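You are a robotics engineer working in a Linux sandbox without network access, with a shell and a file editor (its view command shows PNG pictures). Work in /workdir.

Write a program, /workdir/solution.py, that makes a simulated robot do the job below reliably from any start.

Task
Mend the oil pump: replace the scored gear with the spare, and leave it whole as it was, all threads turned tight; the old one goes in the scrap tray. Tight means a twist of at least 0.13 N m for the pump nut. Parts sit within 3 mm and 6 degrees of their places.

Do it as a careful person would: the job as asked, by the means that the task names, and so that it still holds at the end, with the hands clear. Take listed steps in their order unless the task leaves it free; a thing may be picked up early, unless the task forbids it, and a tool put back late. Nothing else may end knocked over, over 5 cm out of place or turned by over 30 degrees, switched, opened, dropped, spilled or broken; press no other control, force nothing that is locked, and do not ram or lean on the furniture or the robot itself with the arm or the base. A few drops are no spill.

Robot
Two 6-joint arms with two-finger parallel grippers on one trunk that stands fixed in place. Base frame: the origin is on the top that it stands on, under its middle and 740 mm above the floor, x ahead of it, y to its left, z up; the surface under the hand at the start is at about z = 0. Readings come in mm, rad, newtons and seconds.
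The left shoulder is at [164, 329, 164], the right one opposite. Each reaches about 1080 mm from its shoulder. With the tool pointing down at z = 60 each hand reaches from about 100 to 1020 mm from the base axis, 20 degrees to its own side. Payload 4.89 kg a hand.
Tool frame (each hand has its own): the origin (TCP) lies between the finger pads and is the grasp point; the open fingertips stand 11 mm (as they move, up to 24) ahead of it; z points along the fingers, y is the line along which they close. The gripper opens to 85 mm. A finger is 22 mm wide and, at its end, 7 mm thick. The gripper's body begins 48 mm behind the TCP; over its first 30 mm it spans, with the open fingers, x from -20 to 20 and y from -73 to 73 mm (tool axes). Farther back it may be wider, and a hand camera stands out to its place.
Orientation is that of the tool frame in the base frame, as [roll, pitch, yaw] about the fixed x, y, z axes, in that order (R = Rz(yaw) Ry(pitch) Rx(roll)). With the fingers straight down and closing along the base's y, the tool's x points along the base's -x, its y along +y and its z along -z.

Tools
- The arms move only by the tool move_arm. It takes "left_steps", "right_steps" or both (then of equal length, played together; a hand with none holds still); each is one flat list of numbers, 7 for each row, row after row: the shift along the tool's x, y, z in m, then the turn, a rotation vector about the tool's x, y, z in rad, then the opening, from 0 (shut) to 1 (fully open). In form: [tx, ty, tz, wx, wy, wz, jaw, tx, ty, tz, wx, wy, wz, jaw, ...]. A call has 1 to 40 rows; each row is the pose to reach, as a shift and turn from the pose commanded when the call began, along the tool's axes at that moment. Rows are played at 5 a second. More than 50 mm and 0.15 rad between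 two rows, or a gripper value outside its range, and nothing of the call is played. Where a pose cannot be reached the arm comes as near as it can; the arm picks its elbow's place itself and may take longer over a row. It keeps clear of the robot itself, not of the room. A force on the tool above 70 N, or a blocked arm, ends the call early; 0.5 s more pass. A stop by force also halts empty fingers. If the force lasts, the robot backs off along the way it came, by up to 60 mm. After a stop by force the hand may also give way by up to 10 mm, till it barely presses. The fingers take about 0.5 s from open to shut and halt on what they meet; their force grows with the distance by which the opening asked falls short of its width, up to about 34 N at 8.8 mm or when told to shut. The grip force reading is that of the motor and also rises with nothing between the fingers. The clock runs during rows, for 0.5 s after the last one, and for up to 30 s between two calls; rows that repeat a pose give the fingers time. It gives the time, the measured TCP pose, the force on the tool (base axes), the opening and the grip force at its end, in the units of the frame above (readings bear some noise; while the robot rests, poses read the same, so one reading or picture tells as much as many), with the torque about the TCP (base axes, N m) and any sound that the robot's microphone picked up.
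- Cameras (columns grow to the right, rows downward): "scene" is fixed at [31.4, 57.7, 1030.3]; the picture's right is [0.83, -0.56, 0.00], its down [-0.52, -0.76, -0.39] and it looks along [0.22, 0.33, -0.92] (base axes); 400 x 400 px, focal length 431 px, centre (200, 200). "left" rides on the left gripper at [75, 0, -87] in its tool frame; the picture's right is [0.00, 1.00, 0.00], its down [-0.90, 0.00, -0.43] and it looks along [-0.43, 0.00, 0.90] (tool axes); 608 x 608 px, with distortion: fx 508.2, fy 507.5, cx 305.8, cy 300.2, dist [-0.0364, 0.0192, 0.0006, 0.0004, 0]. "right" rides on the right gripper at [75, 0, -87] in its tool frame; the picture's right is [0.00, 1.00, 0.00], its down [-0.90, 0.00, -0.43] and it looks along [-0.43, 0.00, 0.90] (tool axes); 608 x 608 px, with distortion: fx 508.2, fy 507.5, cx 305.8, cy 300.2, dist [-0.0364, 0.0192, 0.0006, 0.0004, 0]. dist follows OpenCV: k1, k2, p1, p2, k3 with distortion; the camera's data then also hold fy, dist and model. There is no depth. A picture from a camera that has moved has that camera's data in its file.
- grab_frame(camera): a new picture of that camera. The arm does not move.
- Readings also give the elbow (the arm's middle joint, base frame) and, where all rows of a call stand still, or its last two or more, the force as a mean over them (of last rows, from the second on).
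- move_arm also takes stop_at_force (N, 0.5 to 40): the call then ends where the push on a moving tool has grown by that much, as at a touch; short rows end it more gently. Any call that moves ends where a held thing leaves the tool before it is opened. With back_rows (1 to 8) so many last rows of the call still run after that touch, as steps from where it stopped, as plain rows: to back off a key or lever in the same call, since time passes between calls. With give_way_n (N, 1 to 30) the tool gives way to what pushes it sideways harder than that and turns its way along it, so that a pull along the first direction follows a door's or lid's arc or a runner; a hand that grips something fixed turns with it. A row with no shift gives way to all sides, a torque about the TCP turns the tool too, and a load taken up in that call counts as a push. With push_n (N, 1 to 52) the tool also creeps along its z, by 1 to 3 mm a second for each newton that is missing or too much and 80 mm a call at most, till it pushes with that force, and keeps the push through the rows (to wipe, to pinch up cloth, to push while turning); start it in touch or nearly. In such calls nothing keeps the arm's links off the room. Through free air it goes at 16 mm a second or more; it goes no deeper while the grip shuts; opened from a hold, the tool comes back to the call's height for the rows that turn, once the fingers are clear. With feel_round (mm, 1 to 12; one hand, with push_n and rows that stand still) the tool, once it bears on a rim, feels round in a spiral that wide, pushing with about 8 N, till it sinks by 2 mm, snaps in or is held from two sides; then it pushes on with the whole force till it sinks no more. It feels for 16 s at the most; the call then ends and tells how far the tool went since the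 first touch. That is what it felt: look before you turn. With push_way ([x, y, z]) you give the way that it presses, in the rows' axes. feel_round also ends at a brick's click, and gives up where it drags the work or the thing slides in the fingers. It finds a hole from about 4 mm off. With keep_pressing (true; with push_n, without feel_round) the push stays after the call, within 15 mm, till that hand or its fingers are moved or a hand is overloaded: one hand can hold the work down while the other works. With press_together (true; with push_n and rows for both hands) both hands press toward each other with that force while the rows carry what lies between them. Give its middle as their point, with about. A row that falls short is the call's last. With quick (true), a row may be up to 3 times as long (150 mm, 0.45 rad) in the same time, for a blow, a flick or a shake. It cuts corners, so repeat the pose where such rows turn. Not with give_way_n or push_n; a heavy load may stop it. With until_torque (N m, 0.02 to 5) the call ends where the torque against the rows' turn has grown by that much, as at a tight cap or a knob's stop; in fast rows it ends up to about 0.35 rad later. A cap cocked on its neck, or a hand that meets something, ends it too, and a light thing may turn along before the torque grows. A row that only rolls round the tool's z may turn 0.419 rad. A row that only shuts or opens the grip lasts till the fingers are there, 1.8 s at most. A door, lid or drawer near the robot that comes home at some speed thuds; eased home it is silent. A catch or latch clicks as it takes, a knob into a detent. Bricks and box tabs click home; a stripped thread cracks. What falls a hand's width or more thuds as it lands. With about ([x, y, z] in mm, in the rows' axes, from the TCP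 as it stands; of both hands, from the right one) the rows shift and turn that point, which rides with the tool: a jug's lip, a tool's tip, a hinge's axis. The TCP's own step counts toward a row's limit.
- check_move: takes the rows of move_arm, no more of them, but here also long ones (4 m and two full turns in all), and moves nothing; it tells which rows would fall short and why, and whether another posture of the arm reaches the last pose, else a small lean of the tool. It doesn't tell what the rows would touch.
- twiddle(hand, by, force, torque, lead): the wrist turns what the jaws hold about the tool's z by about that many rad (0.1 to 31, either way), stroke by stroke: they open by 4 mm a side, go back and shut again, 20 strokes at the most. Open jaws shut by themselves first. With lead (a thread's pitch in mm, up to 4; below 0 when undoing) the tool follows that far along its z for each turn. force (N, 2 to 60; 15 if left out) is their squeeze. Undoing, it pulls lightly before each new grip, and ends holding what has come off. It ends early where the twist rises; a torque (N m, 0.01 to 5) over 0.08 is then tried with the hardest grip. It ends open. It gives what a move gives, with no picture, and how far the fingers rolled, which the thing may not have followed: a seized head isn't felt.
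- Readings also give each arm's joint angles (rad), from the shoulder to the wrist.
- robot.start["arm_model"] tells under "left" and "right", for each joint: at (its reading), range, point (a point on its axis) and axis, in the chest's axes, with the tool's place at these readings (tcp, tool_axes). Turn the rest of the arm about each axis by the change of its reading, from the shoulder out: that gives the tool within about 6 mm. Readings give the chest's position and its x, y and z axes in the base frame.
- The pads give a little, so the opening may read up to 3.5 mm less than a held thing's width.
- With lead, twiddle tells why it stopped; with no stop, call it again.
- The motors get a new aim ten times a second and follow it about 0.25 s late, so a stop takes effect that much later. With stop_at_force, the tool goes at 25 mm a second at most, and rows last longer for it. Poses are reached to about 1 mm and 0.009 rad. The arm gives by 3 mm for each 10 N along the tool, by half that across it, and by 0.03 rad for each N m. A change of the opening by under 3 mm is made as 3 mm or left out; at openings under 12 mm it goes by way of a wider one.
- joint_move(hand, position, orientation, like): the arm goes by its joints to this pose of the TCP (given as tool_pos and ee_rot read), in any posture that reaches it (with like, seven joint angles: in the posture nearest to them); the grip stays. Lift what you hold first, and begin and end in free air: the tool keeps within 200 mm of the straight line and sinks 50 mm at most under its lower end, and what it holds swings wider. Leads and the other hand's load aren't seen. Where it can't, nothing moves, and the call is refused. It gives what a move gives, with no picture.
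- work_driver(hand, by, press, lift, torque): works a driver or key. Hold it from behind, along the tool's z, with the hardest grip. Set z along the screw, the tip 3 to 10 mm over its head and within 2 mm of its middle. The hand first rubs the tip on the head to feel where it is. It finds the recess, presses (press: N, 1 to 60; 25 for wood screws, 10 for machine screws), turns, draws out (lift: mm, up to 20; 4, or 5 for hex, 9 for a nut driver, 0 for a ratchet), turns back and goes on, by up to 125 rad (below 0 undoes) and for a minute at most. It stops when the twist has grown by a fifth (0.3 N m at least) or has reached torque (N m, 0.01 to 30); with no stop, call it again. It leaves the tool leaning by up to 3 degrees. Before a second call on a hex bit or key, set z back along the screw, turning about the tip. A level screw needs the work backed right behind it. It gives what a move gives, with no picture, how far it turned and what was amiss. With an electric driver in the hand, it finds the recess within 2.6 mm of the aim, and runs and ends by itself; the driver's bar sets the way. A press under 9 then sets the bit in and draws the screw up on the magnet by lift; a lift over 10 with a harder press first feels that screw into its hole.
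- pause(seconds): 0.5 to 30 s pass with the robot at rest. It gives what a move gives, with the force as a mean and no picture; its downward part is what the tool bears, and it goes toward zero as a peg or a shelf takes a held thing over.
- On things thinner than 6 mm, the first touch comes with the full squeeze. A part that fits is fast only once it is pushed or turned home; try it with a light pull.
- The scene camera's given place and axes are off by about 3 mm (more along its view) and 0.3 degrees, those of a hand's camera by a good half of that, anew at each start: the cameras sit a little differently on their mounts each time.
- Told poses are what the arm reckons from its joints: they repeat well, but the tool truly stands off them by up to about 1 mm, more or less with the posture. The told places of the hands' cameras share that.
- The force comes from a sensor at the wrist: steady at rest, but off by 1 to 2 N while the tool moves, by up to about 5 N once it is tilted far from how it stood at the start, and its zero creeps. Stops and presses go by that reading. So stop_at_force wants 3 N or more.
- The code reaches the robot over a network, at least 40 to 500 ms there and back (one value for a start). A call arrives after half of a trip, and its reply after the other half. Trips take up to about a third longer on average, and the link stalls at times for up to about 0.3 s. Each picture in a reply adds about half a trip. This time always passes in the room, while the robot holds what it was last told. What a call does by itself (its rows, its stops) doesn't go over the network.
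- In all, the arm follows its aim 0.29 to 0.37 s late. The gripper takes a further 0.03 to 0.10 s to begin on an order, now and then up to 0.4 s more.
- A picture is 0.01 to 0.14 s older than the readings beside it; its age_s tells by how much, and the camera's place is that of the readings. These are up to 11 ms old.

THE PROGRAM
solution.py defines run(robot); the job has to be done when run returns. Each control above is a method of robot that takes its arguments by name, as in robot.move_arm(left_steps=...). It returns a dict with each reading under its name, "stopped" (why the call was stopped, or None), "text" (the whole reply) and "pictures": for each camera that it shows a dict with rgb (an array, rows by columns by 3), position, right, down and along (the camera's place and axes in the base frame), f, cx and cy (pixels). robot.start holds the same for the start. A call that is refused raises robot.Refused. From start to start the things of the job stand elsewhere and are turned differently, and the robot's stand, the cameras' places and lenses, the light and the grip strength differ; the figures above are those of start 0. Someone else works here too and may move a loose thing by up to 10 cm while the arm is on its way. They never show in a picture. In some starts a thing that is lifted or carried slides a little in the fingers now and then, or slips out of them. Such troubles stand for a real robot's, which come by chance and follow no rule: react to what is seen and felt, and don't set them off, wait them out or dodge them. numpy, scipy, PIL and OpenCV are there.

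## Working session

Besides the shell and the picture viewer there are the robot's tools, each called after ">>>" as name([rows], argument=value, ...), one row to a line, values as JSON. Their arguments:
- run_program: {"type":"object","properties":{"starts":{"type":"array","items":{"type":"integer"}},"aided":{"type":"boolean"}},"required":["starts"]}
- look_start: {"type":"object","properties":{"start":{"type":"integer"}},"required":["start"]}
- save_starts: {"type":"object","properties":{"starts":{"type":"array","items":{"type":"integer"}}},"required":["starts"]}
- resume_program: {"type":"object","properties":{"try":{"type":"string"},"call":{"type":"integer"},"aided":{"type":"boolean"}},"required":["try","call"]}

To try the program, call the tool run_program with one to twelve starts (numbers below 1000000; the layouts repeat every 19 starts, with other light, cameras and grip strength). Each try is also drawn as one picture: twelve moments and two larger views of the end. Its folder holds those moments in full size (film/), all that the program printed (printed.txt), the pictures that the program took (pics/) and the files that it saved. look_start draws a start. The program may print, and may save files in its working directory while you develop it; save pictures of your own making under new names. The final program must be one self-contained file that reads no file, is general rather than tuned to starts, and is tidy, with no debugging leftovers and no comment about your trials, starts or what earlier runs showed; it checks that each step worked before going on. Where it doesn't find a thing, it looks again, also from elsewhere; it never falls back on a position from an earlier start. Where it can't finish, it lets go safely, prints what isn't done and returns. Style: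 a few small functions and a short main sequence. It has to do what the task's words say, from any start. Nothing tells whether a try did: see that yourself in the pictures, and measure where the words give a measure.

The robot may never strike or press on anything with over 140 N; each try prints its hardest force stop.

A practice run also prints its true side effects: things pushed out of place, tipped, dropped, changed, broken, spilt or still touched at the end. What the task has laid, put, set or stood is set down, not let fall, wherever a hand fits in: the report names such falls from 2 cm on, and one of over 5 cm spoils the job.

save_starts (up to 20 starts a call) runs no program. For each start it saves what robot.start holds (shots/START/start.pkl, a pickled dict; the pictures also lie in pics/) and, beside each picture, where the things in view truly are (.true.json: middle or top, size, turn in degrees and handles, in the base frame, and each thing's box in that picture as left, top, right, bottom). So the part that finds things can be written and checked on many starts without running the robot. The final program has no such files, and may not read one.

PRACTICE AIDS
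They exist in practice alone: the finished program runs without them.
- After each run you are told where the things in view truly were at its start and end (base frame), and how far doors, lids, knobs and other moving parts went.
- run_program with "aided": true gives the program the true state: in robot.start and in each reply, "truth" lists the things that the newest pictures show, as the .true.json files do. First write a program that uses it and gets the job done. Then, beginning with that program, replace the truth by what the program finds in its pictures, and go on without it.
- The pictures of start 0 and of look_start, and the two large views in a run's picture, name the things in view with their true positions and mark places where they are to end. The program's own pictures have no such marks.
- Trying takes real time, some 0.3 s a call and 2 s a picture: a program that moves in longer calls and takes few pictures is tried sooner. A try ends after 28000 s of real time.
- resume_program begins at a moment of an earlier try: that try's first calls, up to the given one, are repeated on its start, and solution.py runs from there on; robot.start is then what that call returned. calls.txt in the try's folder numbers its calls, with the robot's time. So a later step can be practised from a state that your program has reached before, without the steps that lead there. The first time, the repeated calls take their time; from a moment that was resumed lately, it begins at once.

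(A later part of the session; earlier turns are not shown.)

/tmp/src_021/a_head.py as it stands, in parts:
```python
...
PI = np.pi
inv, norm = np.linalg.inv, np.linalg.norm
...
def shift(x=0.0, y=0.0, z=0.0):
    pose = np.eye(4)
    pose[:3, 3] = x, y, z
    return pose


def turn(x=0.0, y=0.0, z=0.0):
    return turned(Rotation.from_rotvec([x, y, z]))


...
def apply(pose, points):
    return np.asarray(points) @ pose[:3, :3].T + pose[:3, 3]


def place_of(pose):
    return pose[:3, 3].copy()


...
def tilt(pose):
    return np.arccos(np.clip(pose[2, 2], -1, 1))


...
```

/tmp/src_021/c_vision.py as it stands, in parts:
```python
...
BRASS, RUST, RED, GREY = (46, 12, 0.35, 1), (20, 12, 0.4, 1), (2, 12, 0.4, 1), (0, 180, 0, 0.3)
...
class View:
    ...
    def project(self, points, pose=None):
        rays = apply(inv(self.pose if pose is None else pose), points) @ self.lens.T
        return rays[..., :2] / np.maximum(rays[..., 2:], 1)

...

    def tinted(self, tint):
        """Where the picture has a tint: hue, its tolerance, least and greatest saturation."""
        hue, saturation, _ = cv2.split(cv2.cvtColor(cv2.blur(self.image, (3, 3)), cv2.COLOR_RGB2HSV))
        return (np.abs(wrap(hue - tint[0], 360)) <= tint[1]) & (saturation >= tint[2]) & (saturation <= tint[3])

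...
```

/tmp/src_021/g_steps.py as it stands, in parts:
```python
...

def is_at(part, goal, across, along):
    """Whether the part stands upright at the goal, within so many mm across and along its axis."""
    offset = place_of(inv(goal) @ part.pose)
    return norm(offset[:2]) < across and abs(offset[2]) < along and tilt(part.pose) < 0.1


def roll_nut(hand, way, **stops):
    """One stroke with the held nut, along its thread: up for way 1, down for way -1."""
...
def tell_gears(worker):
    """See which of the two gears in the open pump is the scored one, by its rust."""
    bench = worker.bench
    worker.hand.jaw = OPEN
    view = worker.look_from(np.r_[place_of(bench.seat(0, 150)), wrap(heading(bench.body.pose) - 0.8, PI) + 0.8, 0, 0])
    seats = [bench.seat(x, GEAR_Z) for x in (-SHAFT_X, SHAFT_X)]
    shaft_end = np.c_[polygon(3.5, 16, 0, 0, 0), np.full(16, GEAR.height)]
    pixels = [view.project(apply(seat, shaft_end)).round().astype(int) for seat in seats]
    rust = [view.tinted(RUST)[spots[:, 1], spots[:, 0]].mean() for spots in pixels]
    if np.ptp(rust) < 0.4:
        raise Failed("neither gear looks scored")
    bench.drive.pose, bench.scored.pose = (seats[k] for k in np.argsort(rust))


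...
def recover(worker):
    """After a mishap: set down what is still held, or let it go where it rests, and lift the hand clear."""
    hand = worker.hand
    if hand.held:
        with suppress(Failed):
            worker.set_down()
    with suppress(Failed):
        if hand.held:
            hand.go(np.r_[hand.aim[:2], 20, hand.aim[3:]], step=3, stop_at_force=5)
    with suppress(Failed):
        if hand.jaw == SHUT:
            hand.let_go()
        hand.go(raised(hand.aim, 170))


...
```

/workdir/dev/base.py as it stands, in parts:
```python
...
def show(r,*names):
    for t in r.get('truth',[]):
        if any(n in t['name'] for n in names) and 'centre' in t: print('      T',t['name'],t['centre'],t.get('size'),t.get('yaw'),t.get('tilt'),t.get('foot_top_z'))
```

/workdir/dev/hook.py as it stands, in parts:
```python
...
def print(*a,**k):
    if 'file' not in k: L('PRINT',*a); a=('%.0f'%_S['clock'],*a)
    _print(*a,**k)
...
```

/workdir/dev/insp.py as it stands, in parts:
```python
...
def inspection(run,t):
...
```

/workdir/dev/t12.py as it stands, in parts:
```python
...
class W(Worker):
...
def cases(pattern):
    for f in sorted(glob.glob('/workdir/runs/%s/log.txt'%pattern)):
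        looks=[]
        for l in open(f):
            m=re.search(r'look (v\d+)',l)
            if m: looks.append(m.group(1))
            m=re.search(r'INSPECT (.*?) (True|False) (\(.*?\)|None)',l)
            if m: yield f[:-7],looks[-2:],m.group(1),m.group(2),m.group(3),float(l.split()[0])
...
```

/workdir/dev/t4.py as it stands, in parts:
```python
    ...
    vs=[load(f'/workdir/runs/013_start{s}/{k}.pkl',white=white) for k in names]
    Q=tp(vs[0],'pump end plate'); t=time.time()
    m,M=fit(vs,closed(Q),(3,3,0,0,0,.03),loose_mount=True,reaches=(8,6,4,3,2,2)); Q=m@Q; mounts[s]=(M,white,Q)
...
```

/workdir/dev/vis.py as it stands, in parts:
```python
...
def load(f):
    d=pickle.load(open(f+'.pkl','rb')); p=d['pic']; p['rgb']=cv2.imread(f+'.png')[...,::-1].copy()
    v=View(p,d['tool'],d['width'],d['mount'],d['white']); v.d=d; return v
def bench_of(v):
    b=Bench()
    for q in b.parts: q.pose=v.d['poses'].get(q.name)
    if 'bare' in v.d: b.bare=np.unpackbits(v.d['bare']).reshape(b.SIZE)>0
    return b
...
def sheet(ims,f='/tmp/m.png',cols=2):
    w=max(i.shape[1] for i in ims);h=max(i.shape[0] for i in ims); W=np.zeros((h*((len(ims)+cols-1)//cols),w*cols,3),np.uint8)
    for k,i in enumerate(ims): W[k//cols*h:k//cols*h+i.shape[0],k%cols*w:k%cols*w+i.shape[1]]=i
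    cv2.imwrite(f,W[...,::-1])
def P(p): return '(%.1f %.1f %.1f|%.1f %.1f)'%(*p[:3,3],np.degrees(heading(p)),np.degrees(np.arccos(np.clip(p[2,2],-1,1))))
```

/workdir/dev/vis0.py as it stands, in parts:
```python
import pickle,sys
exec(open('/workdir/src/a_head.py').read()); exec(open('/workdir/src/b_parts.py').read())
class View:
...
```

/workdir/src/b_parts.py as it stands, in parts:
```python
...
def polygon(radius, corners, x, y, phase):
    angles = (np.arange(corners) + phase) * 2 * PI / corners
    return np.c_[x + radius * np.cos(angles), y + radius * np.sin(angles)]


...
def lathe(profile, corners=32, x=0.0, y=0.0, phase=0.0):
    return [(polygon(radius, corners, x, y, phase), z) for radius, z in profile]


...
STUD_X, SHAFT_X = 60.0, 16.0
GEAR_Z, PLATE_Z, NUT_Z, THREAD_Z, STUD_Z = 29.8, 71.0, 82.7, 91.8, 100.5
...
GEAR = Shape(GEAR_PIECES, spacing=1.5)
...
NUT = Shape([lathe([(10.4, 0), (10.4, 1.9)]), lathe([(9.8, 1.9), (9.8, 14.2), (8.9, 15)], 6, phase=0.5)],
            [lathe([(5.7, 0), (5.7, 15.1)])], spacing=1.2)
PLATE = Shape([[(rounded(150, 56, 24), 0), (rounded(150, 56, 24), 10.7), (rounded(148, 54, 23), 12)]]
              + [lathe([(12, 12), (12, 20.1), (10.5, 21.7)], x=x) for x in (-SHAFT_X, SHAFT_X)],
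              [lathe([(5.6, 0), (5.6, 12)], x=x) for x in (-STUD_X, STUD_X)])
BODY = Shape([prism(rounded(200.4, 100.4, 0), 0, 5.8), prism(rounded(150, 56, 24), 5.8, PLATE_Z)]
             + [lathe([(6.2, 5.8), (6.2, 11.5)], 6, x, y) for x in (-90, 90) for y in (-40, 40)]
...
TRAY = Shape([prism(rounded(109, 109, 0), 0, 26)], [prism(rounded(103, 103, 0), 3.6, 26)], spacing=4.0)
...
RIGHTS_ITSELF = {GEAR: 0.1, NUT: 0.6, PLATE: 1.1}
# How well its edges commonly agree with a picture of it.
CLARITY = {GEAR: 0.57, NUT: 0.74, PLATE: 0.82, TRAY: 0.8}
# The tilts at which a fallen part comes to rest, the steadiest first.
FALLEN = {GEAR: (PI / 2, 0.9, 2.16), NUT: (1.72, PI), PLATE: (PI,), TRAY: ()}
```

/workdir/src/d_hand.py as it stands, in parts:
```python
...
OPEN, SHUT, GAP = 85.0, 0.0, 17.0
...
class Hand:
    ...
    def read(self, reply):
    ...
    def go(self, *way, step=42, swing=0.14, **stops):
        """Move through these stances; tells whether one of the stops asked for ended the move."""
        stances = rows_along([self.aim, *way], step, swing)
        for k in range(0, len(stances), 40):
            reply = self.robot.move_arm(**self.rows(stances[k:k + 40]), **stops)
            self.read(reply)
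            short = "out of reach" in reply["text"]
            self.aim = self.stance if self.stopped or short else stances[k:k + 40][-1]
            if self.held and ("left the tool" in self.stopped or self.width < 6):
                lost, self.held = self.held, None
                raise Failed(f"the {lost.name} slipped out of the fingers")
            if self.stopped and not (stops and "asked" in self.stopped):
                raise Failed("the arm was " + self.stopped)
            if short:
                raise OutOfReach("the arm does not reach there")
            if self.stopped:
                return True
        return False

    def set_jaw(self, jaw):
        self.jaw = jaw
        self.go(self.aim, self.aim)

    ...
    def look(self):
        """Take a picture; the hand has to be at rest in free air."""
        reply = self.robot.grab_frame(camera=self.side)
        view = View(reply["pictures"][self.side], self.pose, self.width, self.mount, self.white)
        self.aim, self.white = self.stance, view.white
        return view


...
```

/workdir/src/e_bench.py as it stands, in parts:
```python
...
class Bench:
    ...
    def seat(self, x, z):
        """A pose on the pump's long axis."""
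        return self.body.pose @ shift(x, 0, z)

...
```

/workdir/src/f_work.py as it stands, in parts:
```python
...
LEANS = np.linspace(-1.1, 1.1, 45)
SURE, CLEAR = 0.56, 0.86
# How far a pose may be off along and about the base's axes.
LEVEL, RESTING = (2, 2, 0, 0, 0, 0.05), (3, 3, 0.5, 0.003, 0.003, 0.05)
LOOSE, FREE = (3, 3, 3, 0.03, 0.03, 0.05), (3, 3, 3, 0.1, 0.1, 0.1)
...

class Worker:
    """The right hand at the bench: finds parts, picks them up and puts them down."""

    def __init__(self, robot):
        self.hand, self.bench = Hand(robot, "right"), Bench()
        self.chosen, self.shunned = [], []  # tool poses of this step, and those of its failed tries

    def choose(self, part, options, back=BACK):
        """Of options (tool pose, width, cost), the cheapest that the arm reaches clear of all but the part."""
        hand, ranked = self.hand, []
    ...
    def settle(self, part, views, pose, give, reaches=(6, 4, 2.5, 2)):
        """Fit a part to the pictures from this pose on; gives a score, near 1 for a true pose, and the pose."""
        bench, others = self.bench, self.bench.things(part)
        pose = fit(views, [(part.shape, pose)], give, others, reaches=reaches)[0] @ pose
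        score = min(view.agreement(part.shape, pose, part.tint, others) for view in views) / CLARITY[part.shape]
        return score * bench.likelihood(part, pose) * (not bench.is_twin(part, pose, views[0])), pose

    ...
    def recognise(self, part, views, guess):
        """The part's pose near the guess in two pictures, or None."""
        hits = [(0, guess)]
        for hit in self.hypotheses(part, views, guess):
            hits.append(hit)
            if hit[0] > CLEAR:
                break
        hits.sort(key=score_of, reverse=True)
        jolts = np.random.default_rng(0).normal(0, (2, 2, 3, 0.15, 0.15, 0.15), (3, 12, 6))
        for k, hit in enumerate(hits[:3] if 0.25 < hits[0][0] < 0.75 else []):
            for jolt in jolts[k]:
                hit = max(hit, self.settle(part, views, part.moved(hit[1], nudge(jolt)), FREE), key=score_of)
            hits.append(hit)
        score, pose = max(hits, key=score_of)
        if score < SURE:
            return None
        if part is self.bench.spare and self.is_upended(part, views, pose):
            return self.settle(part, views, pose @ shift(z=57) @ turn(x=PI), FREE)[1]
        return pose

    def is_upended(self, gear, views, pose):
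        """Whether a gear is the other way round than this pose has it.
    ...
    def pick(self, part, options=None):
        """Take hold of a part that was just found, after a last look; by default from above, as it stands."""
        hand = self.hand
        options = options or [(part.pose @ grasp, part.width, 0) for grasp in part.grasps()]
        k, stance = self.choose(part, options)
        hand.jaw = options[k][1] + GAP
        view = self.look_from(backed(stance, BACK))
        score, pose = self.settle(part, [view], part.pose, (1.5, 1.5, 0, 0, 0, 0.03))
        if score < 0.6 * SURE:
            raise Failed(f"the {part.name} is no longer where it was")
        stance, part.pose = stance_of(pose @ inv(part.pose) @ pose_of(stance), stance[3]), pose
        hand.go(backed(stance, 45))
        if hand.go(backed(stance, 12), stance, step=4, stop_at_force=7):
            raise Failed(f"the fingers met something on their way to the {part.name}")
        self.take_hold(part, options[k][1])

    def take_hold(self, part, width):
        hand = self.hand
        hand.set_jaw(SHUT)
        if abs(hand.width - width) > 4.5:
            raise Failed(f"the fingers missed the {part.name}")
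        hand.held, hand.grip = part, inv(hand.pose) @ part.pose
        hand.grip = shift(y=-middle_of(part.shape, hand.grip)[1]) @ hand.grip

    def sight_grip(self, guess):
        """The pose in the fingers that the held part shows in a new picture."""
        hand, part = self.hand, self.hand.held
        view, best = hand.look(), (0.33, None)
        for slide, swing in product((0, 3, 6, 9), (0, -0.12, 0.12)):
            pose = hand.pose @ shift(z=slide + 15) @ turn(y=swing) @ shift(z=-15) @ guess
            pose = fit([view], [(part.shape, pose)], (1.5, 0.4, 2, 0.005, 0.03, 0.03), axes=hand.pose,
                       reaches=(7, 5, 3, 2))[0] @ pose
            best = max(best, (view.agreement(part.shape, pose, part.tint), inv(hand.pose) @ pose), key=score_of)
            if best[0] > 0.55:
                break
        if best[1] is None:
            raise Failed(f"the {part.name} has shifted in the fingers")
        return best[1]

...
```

```bash
cd /workdir && for s in 1 14 17 18; do echo "== $s"; cat runs/023_start$s/printed.txt | cut -c1-140 | head -24; done; grep -h "upended" runs/02[23]*/log.txt | awk '{print $NF}' | sort | uniq -c
```

```text
== 1
336 INJECTED drop of end plate at (246.5 47.9 109.2|-90.0 0.2)
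336 Trouble: the end plate slipped out of the fingers
371 Trouble: the fingers missed the end plate
430 Trouble: the fingers missed the end plate
456 Trouble: the fingers missed the end plate
482 Trouble: the fingers missed the end plate
495 Trouble: the hand has no room at the end plate
518 Trouble: the fingers missed the end plate
543 Trouble: the fingers missed the end plate
548 Not done: take off the end plate; tell which gear is scored; put the scored gear in the scrap tray; fit the spare gear; put the end plat
== 14
320 INJECTED drop of second nut at (327.5 -46.8 105.8|-67.9 0.5)
320 Trouble: the second nut slipped out of the fingers
411 INJECTED drop of scored gear at (355.5 73.4 114.8|-109.3 0.2)
411 Trouble: the scored gear slipped out of the fingers
615 Trouble: the scored gear is nowhere to be seen
881 Trouble: the scored gear is nowhere to be seen
1135 Trouble: the scored gear is nowhere to be seen
1289 Trouble: the scored gear is no longer where it was
1409 INJECTED drop of spare gear at (338.0 45.2 87.7|37.6 0.2)
1409 Trouble: the spare gear slipped out of the fingers
1736 Trouble: the hand has no room at the second nut
1743 Trouble: the hand has no room at the second nut
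1751 Trouble: the hand has no room at the second nut
1758 Trouble: the hand has no room at the second nut
1939 The pump is mended.
== 17
187 INJECTED drop of first nut at (297.4 -5.6 100.6|96.8 0.5)
187 Trouble: the first nut slipped out of the fingers
200 Trouble: the hand has no room at the first nut
214 Trouble: the hand has no room at the first nut
227 Trouble: the hand has no room at the first nut
240 Trouble: the hand has no room at the first nut
253 Trouble: the hand has no room at the first nut
266 Trouble: the hand has no room at the first nut
281 Trouble: the hand has no room at the first nut
291 Not done: take off the first nut; take off the second nut; take off the end plate; tell which gear is scored; put the scored gear in the
== 18
305 INJECTED drop of second nut at (314.1 -5.2 114.3|-59.9 0.7)
305 Trouble: the second nut slipped out of the fingers
465 INJECTED drop of scored gear at (360.4 129.3 115.4|-113.1 0.2)
465 Trouble: the scored gear slipped out of the fingers
685 Trouble: the scored gear is nowhere to be seen
926 Trouble: the scored gear is nowhere to be seen
1142 Trouble: the scored gear is nowhere to be seen
1366 Trouble: the scored gear is nowhere to be seen
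1588 Trouble: the scored gear is nowhere to be seen
1793 Trouble: the scored gear is nowhere to be seen
2044 Trouble: the scored gear is nowhere to be seen
2067 Not done: put the scored gear in the scrap tray; fit the spare gear; put the end plate back; tighten the first nut; tighten the second 
     33 False
      7 True
```

```bash
cd /workdir && grep -H "INSPECT end plate" runs/023*/log.txt | sed -E 's/ +/ /g; s/runs.023_//; s/.log.txt//; s/pump end plate //; s/INSPECT end plate//; s/cpu.*//' | awk '!/tilt 0 d=\(-?[01]\.[0-9] -?[01]\.[0-9] -?[01]\.[0-9]\)/' | cut -c1-150
```

```text
start0: 625.8 #358  False (201.5 46.9 0.0|89.8 0.0) T (129 125 11) yaw -93.0 tilt 0 d=(72.5 -78.1 -0.1) 
start1: 346.4 #211  True (346.4 55.0 67.7|-89.6 0.0) 
start1: 384.7 #228  False (348.0 54.8 67.7|-90.0 0.0) 
start1: 420.9 #243  True (274.6 43.6 9.6|91.0 0.0) 
start1: 442.5 #260  True (274.9 33.7 10.9|90.9 0.0) T (275 35 11) yaw -89.0 tilt 180 d=(-0.1 -1.3 10.7) 
start1: 472.3 #277  True (275.1 56.5 10.2|90.6 0.0) 
start1: 495.1 #294  True (275.4 70.0 10.2|89.7 0.0) 
start1: 506.3 #304  True (275.4 69.8 10.4|89.8 0.0) 
start1: 534.3 #321  True (275.6 93.9 10.9|90.1 0.0) T (276 95 11) yaw -90.0 tilt 180 d=(-0.4 -1.1 10.8) 
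start2: 379.9 #211  False (350.3 55.6 70.8|-90.0 0.0) T scored gear (350 38 59) yaw -72.0 tilt 0 d=(0.3 17.6 22.7) 
start3: 382.6 #232  False (351.2 55.1 70.3|-90.0 0.0) T scored gear (350 39 59) yaw -72.0 tilt 0 d=(1.2 16.1 22.2) 
start3: 419.0 #247  True (232.5 47.0 20.8|98.6 180.0) T (230 46 19) yaw -81.0 tilt 18 d=(2.5 1.0 -9.0) 
start8: 372.7 #232  True (346.7 56.0 67.7|90.1 0.0) T scored gear (350 38 59) yaw -72.0 tilt 0 d=(-3.3 18.0 19.5) 
start8: 409.0 #249  False (348.1 55.2 67.7|90.0 0.0) T scored gear (350 39 59) yaw -73.0 tilt 0 d=(-1.9 16.2 19.5) 
start8: 849.1 #482  True (258.9 61.2 21.9|90.5 179.8) T (259 61 19) yaw -92.0 tilt 7 d=(-0.1 0.2 -8.0) 
start8: 901.0 #514  False (147.1 -78.2 0.0|0.0 0.0) T (173 -29 11) yaw 176.0 tilt 0 d=(-25.9 -49.2 -0.2) 
```

```bash
cd /workdir && OMP_NUM_THREADS=1 python3 dev/insp.py 023_start1:420.9 023_start1:442.5 023_start1:346.4 023_start3:419 023_start8:849.1 023_start8:372.7 2>&1 | cut -c1-260
```

```text
 420.9 #243 INSPECT end plate True (274.6 43.6 9.6|91.0 0.0) cpu 0.9
   [' end plate 2 0.91 (274.6 43.6 9.6|91.0 1.8)']
   []
 442.5 #260 INSPECT end plate True (274.9 33.7 10.9|90.9 0.0) T pump end plate (275 35 11) yaw -89.0 tilt 180 d=(-0.1 -1.3 10.7) cpu 0.8
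   [' end plate 2 0.89 (274.9 33.7 10.9|90.9 0.7)']
   [('pump end plate', [275.0, 35.0, 11.0], 180, -89.0)]
 346.4 #211 INSPECT end plate True (346.4 55.0 67.7|-89.6 0.0) cpu 14.3
   [' end plate 2 0.62 (346.4 55.0 67.7|-89.6 0.5)', ' end plate 2 0.53 (345.6 55.7 94.8|87.0 160.8)', ' end plate 2 0.51 (343.7 55.7 90.4|92.9 169.0)']
   []
 419.0 #247 INSPECT end plate True (232.5 47.0 20.8|98.6 180.0) T pump end plate (230 46 19) yaw -81.0 tilt 18 d=(2.5 1.0 -9.0) cpu 1.6
   [' end plate 2 0.90 (232.5 47.0 20.8|98.6 180.0)', ' end plate 2 0.65 (232.0 47.6 0.8|-81.4 0.1)', ' end plate 2 0.00 (231.5 46.6 19.4|98.8 170.5)']
   [('pump end plate', [230.0, 46.0, 19.0], 18, -81.0)]
 849.1 #482 INSPECT end plate True (258.9 61.2 21.9|90.5 179.8) T pump end plate (259 61 19) yaw -92.0 tilt 7 d=(-0.1 0.2 -8.0) cpu 2.3
   [' end plate 2 0.90 (258.9 61.2 21.9|90.5 179.8)', ' end plate 2 0.16 (205.6 69.3 -0.0|86.8 0.0)', ' end plate 2 0.15 (205.6 69.4 -0.6|-93.1 1.2)']
   [('pump end plate', [259.0, 61.0, 19.0], 7, -92.0)]
 372.7 #232 INSPECT end plate True (346.7 56.0 67.7|90.1 0.0) T scored gear (350 38 59) yaw -72.0 tilt 0 d=(-3.3 18.0 19.5) cpu 12.1
   [' end plate 2 0.61 (346.7 56.0 67.7|90.1 2.3)', ' end plate 2 0.55 (345.7 58.8 70.4|91.4 5.7)', ' end plate 2 0.44 (398.8 67.2 92.8|87.5 156.7)']
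   [('pump end plate', [198.0, 65.0, 11.0], 0, -89.0)]
```

View /tmp/m.png

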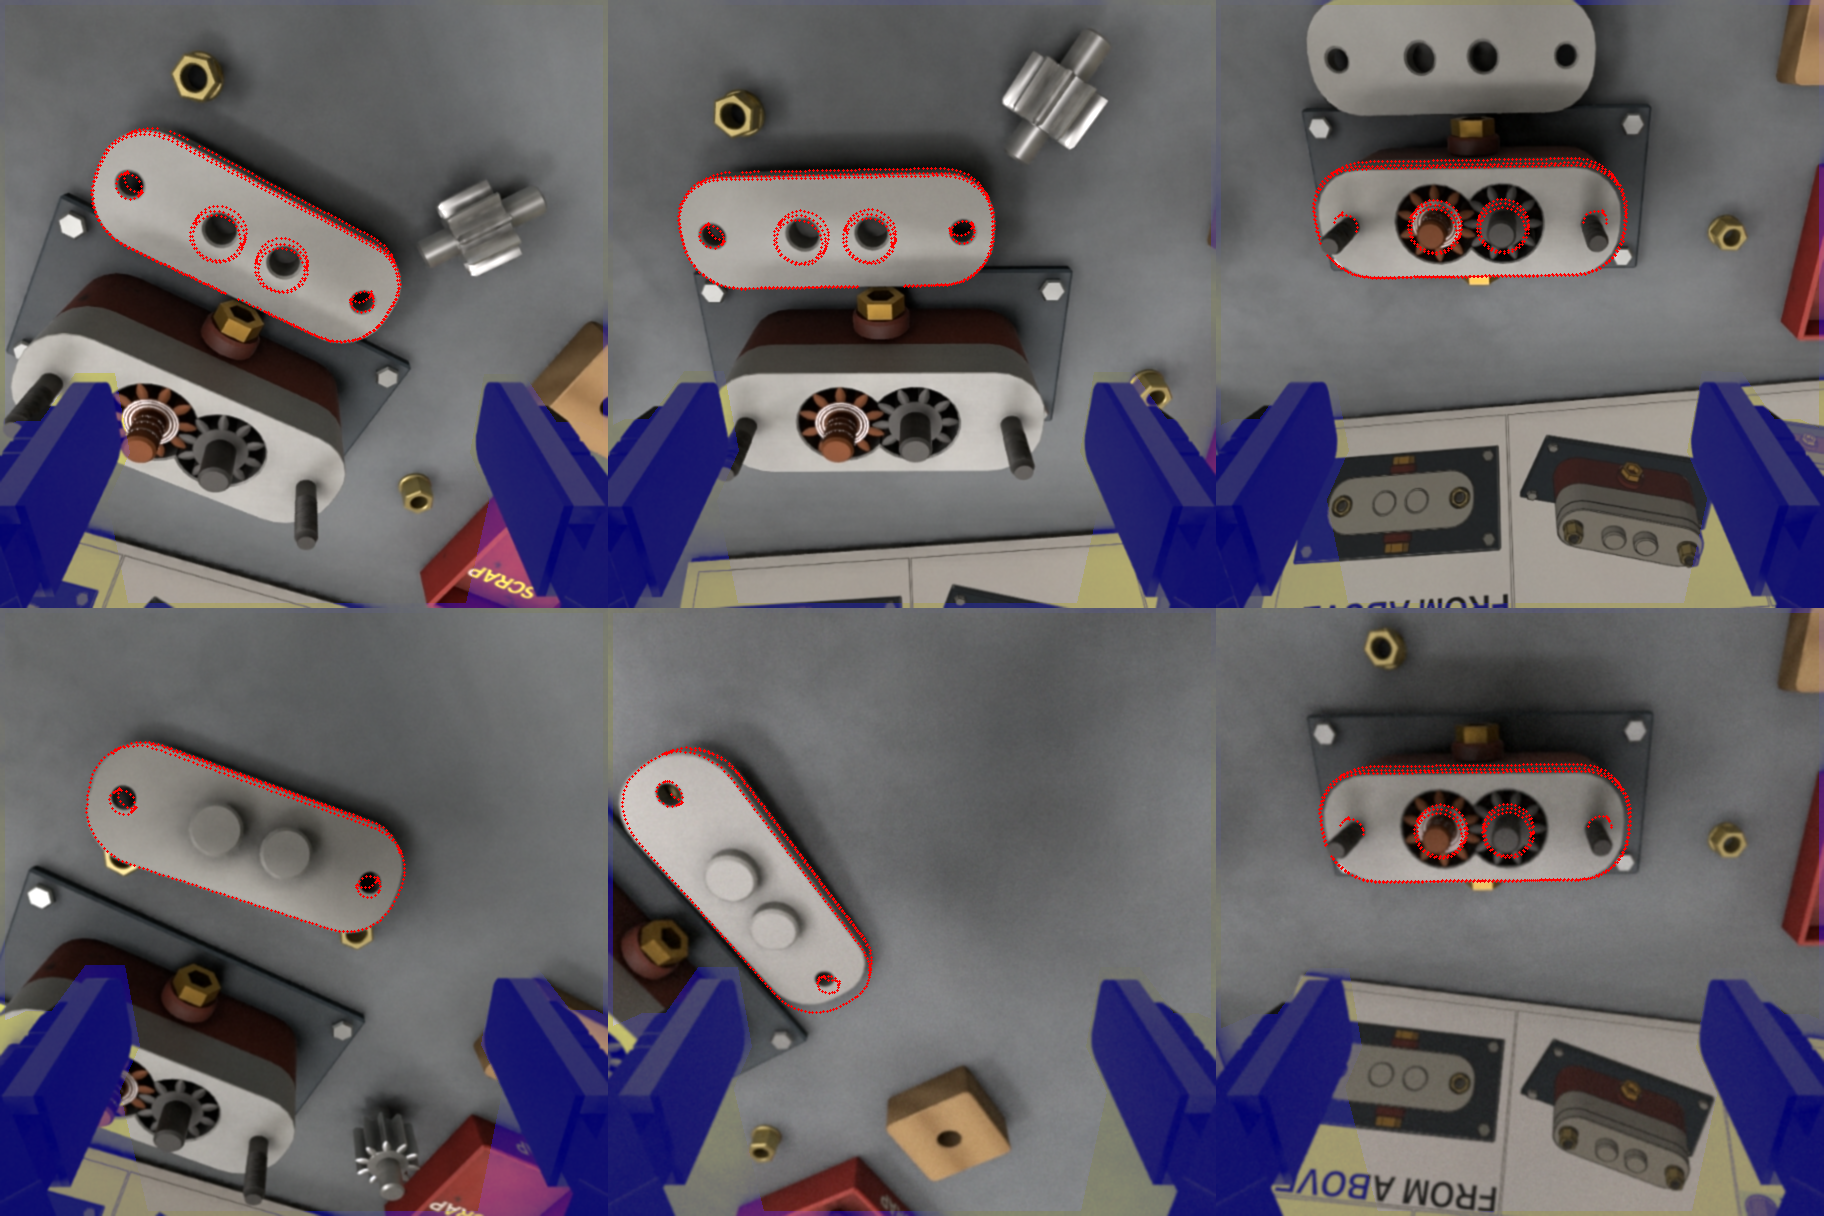

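```bash
cd /workdir && cp -r src /tmp/src_023 && python3 - <<'E'
import re
def sub(f,a,b):
    s=open(f).read(); assert s.count(a)==1,(f,a,s.count(a)); open(f,'w').write(s.replace(a,b))
sub('src/b_parts.py',"""              [lathe([(5.6, 0), (5.6, 12)], x=x) for x in (-STUD_X, STUD_X)])""",
"""              [lathe([(5.6, 0), (5.6, 12)], x=x) for x in (-STUD_X, STUD_X)]
              + [lathe([(7.2, 0), (7.2, 17.5)], x=x) for x in (-SHAFT_X, SHAFT_X)])""")
sub('src/b_parts.py',"""# How well its edges commonly agree with a picture of it.
CLARITY = {GEAR: 0.57, NUT: 0.74, PLATE: 0.82, TRAY: 0.8}
""","""# How well its edges commonly agree with a picture of it, and the share of that which is proof enough.
CLARITY = {GEAR: 0.57, NUT: 0.74, PLATE: 0.82, TRAY: 0.8}
SURE = {GEAR: 0.56, NUT: 0.56, PLATE: 0.7, TRAY: 0.56}
""")
sub('src/f_work.py',"SURE, CLEAR = 0.56, 0.86\n","FAINT, CLEAR = 0.33, 0.86\n")
sub('src/f_work.py',"""        score, pose = max(hits, key=score_of)
        if score < SURE:
            return None
        if part is self.bench.spare and self.is_upended(part, views, pose):
""","""        score, pose = max(hits, key=score_of)
        if part.shape is PLATE:
            score, pose = max((score, pose), self.settle(part, views, pose @ shift(z=12) @ turn(x=PI), FREE), key=score_of)
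        if score < SURE[part.shape]:
            return None
        if part is self.bench.spare and not is_at(pose, self.bench.seat(0, GEAR_Z), 20, 3) and self.is_upended(part, views, pose):
""")
sub('src/f_work.py',"if score < 0.6 * SURE:","if score < FAINT:")
sub('src/f_work.py',"hand.look(), (0.33, None)","hand.look(), (FAINT, None)")
sub('src/f_work.py',"        hand.set_jaw(SHUT)\n","        hand.set_jaw(width - 11 if width > 25 else SHUT)\n")
sub('src/d_hand.py',"self.width < 6)","self.width < self.jaw + 4)")
sub('src/g_steps.py',"if hand.jaw == SHUT:","if hand.jaw < hand.width - 2:")
sub('src/g_steps.py','''def is_at(part, goal, across, along):
    """Whether the part stands upright at the goal, within so many mm across and along its axis."""
    offset = place_of(inv(goal) @ part.pose)
    return norm(offset[:2]) < across and abs(offset[2]) < along and tilt(part.pose) < 0.1


''','')
s=open('src/g_steps.py').read(); s=re.sub(r'is_at\((part|nut),',r'is_at(\1.pose,',s); open('src/g_steps.py','w').write(s)
open('src/a_head.py','a').write('''

def is_at(pose, goal, across, along):
    """Whether the pose is upright at the goal, within so many mm across and along its axis."""
    offset = place_of(inv(goal) @ pose)
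    return norm(offset[:2]) < across and abs(offset[2]) < along and tilt(pose) < 0.1
''')
E
tail -c 400 src/a_head.py; head -c 200 src/b_parts.py; cat dev/t12.py; head -5 runs/023_start1/calls.txt; sed -n 203,212p runs/023_start1/calls.txt | cut -c1-150; dev/log.sh 023_start1 330 342
```

```text
 period - period / 2


def score_of(hit):
    return hit[0]


def upright(pose):
    return shift(*place_of(pose)) @ turn(z=heading(pose))


def is_at(pose, goal, across, along):
    """Whether the pose is upright at the goal, within so many mm across and along its axis."""
    offset = place_of(inv(goal) @ pose)
    return norm(offset[:2]) < across and abs(offset[2]) < along and tilt(pose) < 0.1


# ---------------------------------------------------------------- the parts' shapes

def polygon(radius, corners, x, y, phase):
    angles = (np.arange(corners) + phase) * 2 * PI / corners
    retu# replay recognise on logged inspections that were not plainly upright
exec(open('dev/vis.py').read())
import re
class W(Worker):
    def __init__(s,b): s.bench=b
def cases(pattern):
    for f in sorted(glob.glob('/workdir/runs/%s/log.txt'%pattern)):
        looks=[]
        for l in open(f):
            m=re.search(r'look (v\d+)',l)
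            if m: looks.append(m.group(1))
            m=re.search(r'INSPECT (.*?) (True|False) (\(.*?\)|None)',l)
            if m: yield f[:-7],looks[-2:],m.group(1),m.group(2),m.group(3),float(l.split()[0])
def replay(d,looks,name,guess=None):
    vs=[load(d+n) for n in looks]; b=bench_of(vs[0]); part=next(p for p in b.parts if p.name==name)
    tool=(vs[0].tool+vs[1].tool)/2
    if guess is None: guess=part.pose
    if guess is None: guess=shift(*tool[:2,3])
    w=W(b); t=time.process_time(); pose=w.recognise(part,vs,guess); dt=time.process_time()-t
    out='None'
    if pose is not None:
        m=middle_of(part.shape,pose); ts=[t for v in vs for t in v.d['truth'] or [] if 'centre' in t]+[dict(name='none',centre=[0,0,0])]
        t=min(ts,key=lambda t:norm(np.array(t['centre'])-m))
        sc=min(v.agreement(part.shape,pose,part.tint,b.things(part)) for v in vs)/CLARITY[part.shape]
        out='%s %.2f | %s tilt %s d=%s'%(P(pose),sc,t['name'],t.get('tilt'),np.round(m-t['centre'],1))
    return out+' cpu %.1f'%dt,vs,part,pose
if __name__=='__main__':
    for d,looks,name,ok,p,t in cases(sys.argv[1]):
        v=[float(x) for x in re.findall(r'-?[\d.]+',p)]
        if sys.argv[2] in name and t>float((sys.argv+[0])[3]) and (ok=='False' or v[4]>0 or 1<v[2]<25 and 'gear' not in name):
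            print(d.split('/')[-2],t,name[:6],'was',ok,p,'now',replay(d,looks,name)[0],flush=True)
1 7.1 s move_arm
2 8.3 s move_arm
3 8.3 s check_move
4 11.3 s move_arm
5 11.4 s grab_frame
203 337.8 s move_arm
204 337.8 s check_move
205 342.0 s move_arm
206 342.1 s grab_frame
207 342.3 s check_move
208 344.7 s move_arm
209 344.8 s grab_frame
210 346.4 s move_arm
211 346.4 s grab_frame
212 360.7 s check_move
 330.4 #198 move 2 (349.8 53.9 91.6) y1.57 w 55.9 F (-0.8 -1.1 0.0) 
 330.4 #198 PICK end plate (349.3 54.2 70.6|-90.0 0.0) T pump end plate (350 55 81) yaw -90.0 tilt 0 d=(-0.7 -0.8 0.4) w 55.9
 330.4 #199 choose 24 (162.00 41.74 21.30 1.57 -0.00 0.00) w 55.9 cost 1.9 cpu 0.1
 333.2 #200 move 9 {'stop_at_force': 20} (349.1 54.1 136.6) y1.57 w 55.9 F (-0.3 -0.1 -3.4) 
 335.5 #201 move 8 (246.4 47.6 130.2) y1.57 w 70.1 F (-0.3 -0.8 -0.4) 
 335.5 #201 PRINT INJECTED drop of end plate at (246.5 47.9 109.2|-90.0 0.2)
 335.5 #201 PRINT Trouble: the end plate slipped out of the fingers
 336.4 #202 move 1 (246.0 47.4 170.2) y1.57 w 70.1 F (0.3 -0.2 -0.4) 
 337.8 #203 move 2 (246.0 47.4 170.2) y1.57 w 84.7 F (0.1 -0.3 -0.5) 
 342.0 #205 move 17 (291.5 160.6 419.7) y0.05 w 84.7 F (-0.1 -0.2 -0.7) 
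 342.0 #207 choose 33 (349.30 54.18 231.53 -0.01 0.00 -0.00) w 85.0 cost 0.0 cpu 0.1
```

```bash
cd /workdir && cat > dev/t19.py <<'E'
exec(open('/workdir/dev/insp.py').read().split("if __name__")[0])
exec(open('/workdir/dev/t12.py').read().split("if __name__")[0].split("import re")[1])
_s=W.settle; sc=[]
def s2(w,p,v,*a):
    r=_s(w,p,v,*a)
    if len(v)==2: sc.append((round(float(r[0]),2),P(r[1])))
    return r
W.settle=s2
for a in sys.argv[1:]:
    run,t=a.split(':'); vs,name,pose,l,_=inspection(run,float(t)); b=bench_of(vs[0]); part=[p for p in b.parts if p.name==name][0]
    guess=part.pose if part.pose is not None else pose if pose is not None else shift(*(vs[0].tool+vs[1].tool)[:2,3]/2)
    sc.clear(); t0=time.process_time(); r=W(b).recognise(part,vs,guess)
    print(a,name,None if r is None else P(r),'cpu %.1f'%(time.process_time()-t0),sorted(sc)[::-1][:3],[(t.get('centre'),t.get('tilt')) for t in vs[1].d['truth'] or [] if name.split()[-1][:4] in t['name'] or name[:5] in t['name']],flush=True)
E
OMP_NUM_THREADS=1 python3 dev/t19.py 023_start1:420.9 023_start1:442.5 023_start1:346.4 023_start1:495 023_start3:419 023_start8:849.1 023_start8:372.7 023_start7:881 023_start7:917 2>&1 | cut -c1-260
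```

```text
023_start1:420.9 end plate (274.2 43.8 20.8|90.5 179.3) cpu 0.7 [(1.1, '(274.2 43.8 20.8|90.5 179.3)'), (0.9, '(274.0 43.9 10.9|90.3 0.8)')] []
023_start1:442.5 end plate (275.1 33.6 21.1|90.9 179.2) cpu 0.7 [(1.1, '(275.1 33.6 21.1|90.9 179.2)'), (0.89, '(274.9 33.7 10.9|90.9 0.7)')] [([275.0, 35.0, 11.0], 180)]
023_start1:346.4 end plate None cpu 14.4 [(0.62, '(343.9 49.7 91.2|-90.0 167.5)'), (0.53, '(340.8 49.9 84.3|-91.4 14.5)'), (0.51, '(342.6 57.1 77.9|-89.5 11.0)')] []
023_start1:495 end plate (275.5 69.9 20.6|89.7 179.1) cpu 0.7 [(1.12, '(275.5 69.9 20.6|89.7 179.1)'), (0.9, '(275.4 70.0 10.2|89.7 0.1)')] []
023_start3:419 end plate (233.5 47.0 9.0|-81.5 12.6) cpu 2.1 [(1.0, '(233.5 47.0 9.0|-81.5 12.6)'), (0.76, '(232.5 47.0 20.8|98.7 179.9)'), (0.65, '(232.0 47.6 0.8|-81.4 0.1)')] [([230.0, 46.0, 19.0], 18)]
023_start8:849.1 end plate (260.0 59.6 9.2|87.7 7.4) cpu 5.6 [(1.04, '(260.0 59.6 9.2|87.7 7.4)'), (0.77, '(258.2 61.3 22.9|91.0 179.9)'), (0.57, '(257.2 58.9 18.7|87.5 2.1)')] [([259.0, 61.0, 19.0], 7)]
023_start8:372.7 end plate None cpu 13.8 [(0.53, '(347.7 54.4 81.5|93.6 176.3)'), (0.44, '(345.2 56.4 85.3|93.7 178.4)'), (0.41, '(344.4 56.0 83.7|95.3 173.1)')] [([198.0, 65.0, 11.0], 0)]
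023_start7:881 end plate (161.8 54.1 -0.8|90.2 0.9) cpu 0.7 [(1.11, '(161.8 54.1 -0.8|90.2 0.9)'), (0.0, '(162.1 54.2 9.8|90.1 176.8)')] [([162.0, 54.0, 11.0], 0)]
023_start7:917 end plate (349.3 54.9 80.7|89.9 176.6) cpu 0.7 [(1.16, '(349.3 54.9 80.7|89.9 176.6)'), (1.12, '(348.9 54.8 70.1|90.1 0.8)')] [([349.0, 55.0, 81.0], 0)]
```

```bash
cd /workdir && cat > dev/t20.py <<'E'
exec(open('/workdir/dev/t12.py').read().split("if __name__")[0])
def ratio(v,pose):
    z=12 if pose[2,2]>0 else 0
    def shade(xs):
        px=v.project(apply(pose,[(x+a,b,z) for x in xs for a,b in polygon(4,8,0,0,0)])).round().astype(int).clip(0,607)
        return v.image[px[:,1],px[:,0]].mean()
    return shade((-16,16))/shade((-42,42))
out=[]
for d,looks,name,ok,p,t in cases('02[013]*'):
    if name=='end plate' and ok=='True':
        try: pose=pickle.load(open(d+'v%03d.pkl'%(int(looks[-1][1:])+1),'rb'))['poses'][name]
        except: continue
        if pose is None: continue
        vs=[load(d+n) for n in looks]
        out.append((round(float(np.mean([ratio(v,pose) for v in vs])),2),d.split('/')[-2],t,round(pose[2,3])))
out.sort(); print(len(out)); print(out[:16]); print(out[-3:])
E
OMP_NUM_THREADS=1 python3 dev/t20.py
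```

```text
128
[(0.17, '023_start1', 506.3, 10), (0.18, '023_start1', 420.9, 10), (0.2, '023_start1', 442.5, 11), (0.2, '023_start1', 534.3, 11), (0.23, '023_start1', 495.1, 10), (0.25, '023_start1', 472.3, 10), (0.31, '023_start1', 346.4, 68), (0.34, '023_start8', 372.7, 68), (0.89, '023_start3', 419.0, 21), (0.9, '023_start8', 884.9, 0), (0.91, '023_start8', 937.6, 0), (0.93, '023_start11', 699.2, 0), (0.94, '020_start12', 543.0, 0), (0.94, '020_start15', 506.5, 0), (0.94, '021_start29', 469.2, 0), (0.94, '021_start29', 524.8, 0)]
[(1.07, '020_start10', 684.4, 70), (1.07, '020_start16', 565.6, 71), (1.12, '021_start20', 541.1, 26)]
```

```bash
cd /workdir && python3 - <<'E'
def sub(f,a,b):
    s=open(f).read(); assert s.count(a)==1,(f,a,s.count(a)); open(f,'w').write(s.replace(a,b))
sub('src/f_work.py',"""        if part.shape is PLATE:
            score, pose = max((score, pose), self.settle(part, views, pose @ shift(z=12) @ turn(x=PI), FREE), key=score_of)
""","""        if part.shape is PLATE and shows_bores(views[0], pose) != (pose[2, 2] < 0):
            score, pose = self.settle(part, views, pose @ shift(z=12) @ turn(x=PI), FREE)
""")
sub('src/f_work.py','''class Worker:
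''','''def shows_bores(view, plate):
    """Whether the plate shows the dark bores of its underside, and not its bosses."""
    ring = np.c_[polygon(4, 8, 0, 0, 0), np.full(8, 12 * (plate[2, 2] > 0))]
    bores, face = (view.at(view.image, apply(plate, [ring + (x, 0, 0), ring - (x, 0, 0)])).mean() for x in (SHAFT_X, 42))
    return bores < 0.6 * face


class Worker:
''')
sub('src/c_vision.py','''    def tinted(self, tint):''','''    def at(self, layer, points):
        """The values of a layer of the picture where these points show."""
        cells = self.project(points).round().astype(int).clip(0, self.size - 1)
        return layer[cells[..., 1], cells[..., 0]]

    def tinted(self, tint):''')
sub('src/g_steps.py','''    pixels = [view.project(apply(seat, shaft_end)).round().astype(int) for seat in seats]
    rust = [view.tinted(RUST)[spots[:, 1], spots[:, 0]].mean() for spots in pixels]
''','''    rust = [view.at(view.tinted(RUST), apply(seat, shaft_end)).mean() for seat in seats]
''')
E
OMP_NUM_THREADS=1 python3 dev/t19.py 023_start1:420.9 023_start1:346.4 023_start3:419 023_start8:849.1 023_start7:917 2>&1 | cut -c1-200; dev/key.sh 023_start18 460 690; awk '$1>=460 && $1<=690' runs/023_start18/log.txt | grep -E "look v|CAND" | awk '{printf "%s ", $3=="look"?$4:"|"}'
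```

```text
023_start1:420.9 end plate (274.2 43.8 20.8|90.5 179.3) cpu 0.7 [(1.1, '(274.2 43.8 20.8|90.5 179.3)'), (0.9, '(274.0 43.9 10.9|90.3 0.8)')] []
023_start1:346.4 end plate None cpu 14.3 [(0.62, '(343.9 49.7 91.2|-90.0 167.5)'), (0.53, '(340.8 49.9 84.3|-91.4 14.5)'), (0.51, '(342.6 57.1 77.9|-89.5 11.0)')] []
023_start3:419 end plate (233.5 47.0 9.0|-81.5 12.6) cpu 1.9 [(1.0, '(233.5 47.0 9.0|-81.5 12.6)'), (0.76, '(232.5 47.0 20.8|98.7 179.9)'), (0.65, '(232.0 47.6 0.8|-81.4 0.1)')] [([230.0, 46.0, 19.0],
023_start8:849.1 end plate (260.0 59.6 9.2|87.7 7.4) cpu 5.2 [(1.04, '(260.0 59.6 9.2|87.7 7.4)'), (0.77, '(258.2 61.3 22.9|91.0 179.9)'), (0.57, '(257.2 58.9 18.7|87.5 2.1)')] [([259.0, 61.0, 19.0], 
023_start7:917 end plate (348.9 54.8 70.1|90.1 0.8) cpu 0.5 [(1.12, '(348.9 54.8 70.1|90.1 0.8)')] [([349.0, 55.0, 81.0], 0)]
 465.3 #290 PRINT INJECTED drop of scored gear at (360.4 129.3 115.4|-113.1 0.2)
 465.3 #290 PRINT Trouble: the scored gear slipped out of the fingers
 470.3 #296 INSPECT scrap tray True (375.4 226.3 0.0|18.8 0.0) T scrap tray (374 226 13) yaw -161.0 tilt 0 d=(1.4 0.3 0.0)
 474.9 #301 INSPECT scored gear False (351.5 38.9 30.3|-108.1 0.0) T drive gear (350 71 52) yaw -92.0 tilt 0 d=(1.5 -32.1 7.3)
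 512.2 #311 CAND scored gear (261.8 248.5 -0.0|0.0 0.0) (248.0 300.3 18.7|-0.0 90.0) (273.5 300.5 18.7|-0.0 90.0)
 533.6 #316 INSPECT scored gear False None
 554.2 #321 INSPECT scored gear False None
 581.4 #326 INSPECT scored gear False None
 615.0 #336 CAND scored gear (272.0 226.4 18.7|180.0 90.0) (316.5 227.2 18.7|-165.0 90.0) (237.5 225.8 18.7|180.0 90.0)
 633.2 #341 INSPECT scored gear False None
 655.0 #346 INSPECT scored gear False None
 685.0 #351 INSPECT scored gear False None
 685.0 #351 PRINT Trouble: the scored gear is nowhere to be seen
v043 v044 v045 v046 v047 v048 v049 | v050 v051 v052 v053 v054 v055 v056 v057 v058 | v059 v060 v061 v062 v063 v064 
```

```bash
cd /workdir && cat > /tmp/a.py <<'E'
exec(open('/workdir/dev/vis.py').read())
ims=[]
for n in (47,48,49,56,57,58):
    v=load('runs/023_start18/v%03d'%n); im=np.clip(v.image*1.2,0,255).astype(np.uint8); im[v.open==0,2]=110
    u=v.project(np.array([552,-80,22.])); cv2.circle(im,tuple(int(x) for x in u),30,(0,255,0),1)
    ims.append(cv2.resize(im,None,fx=0.7,fy=0.7,interpolation=cv2.INTER_AREA))
sheet(ims,cols=3)
E
python3 /tmp/a.py
```

```text
(no output)
```

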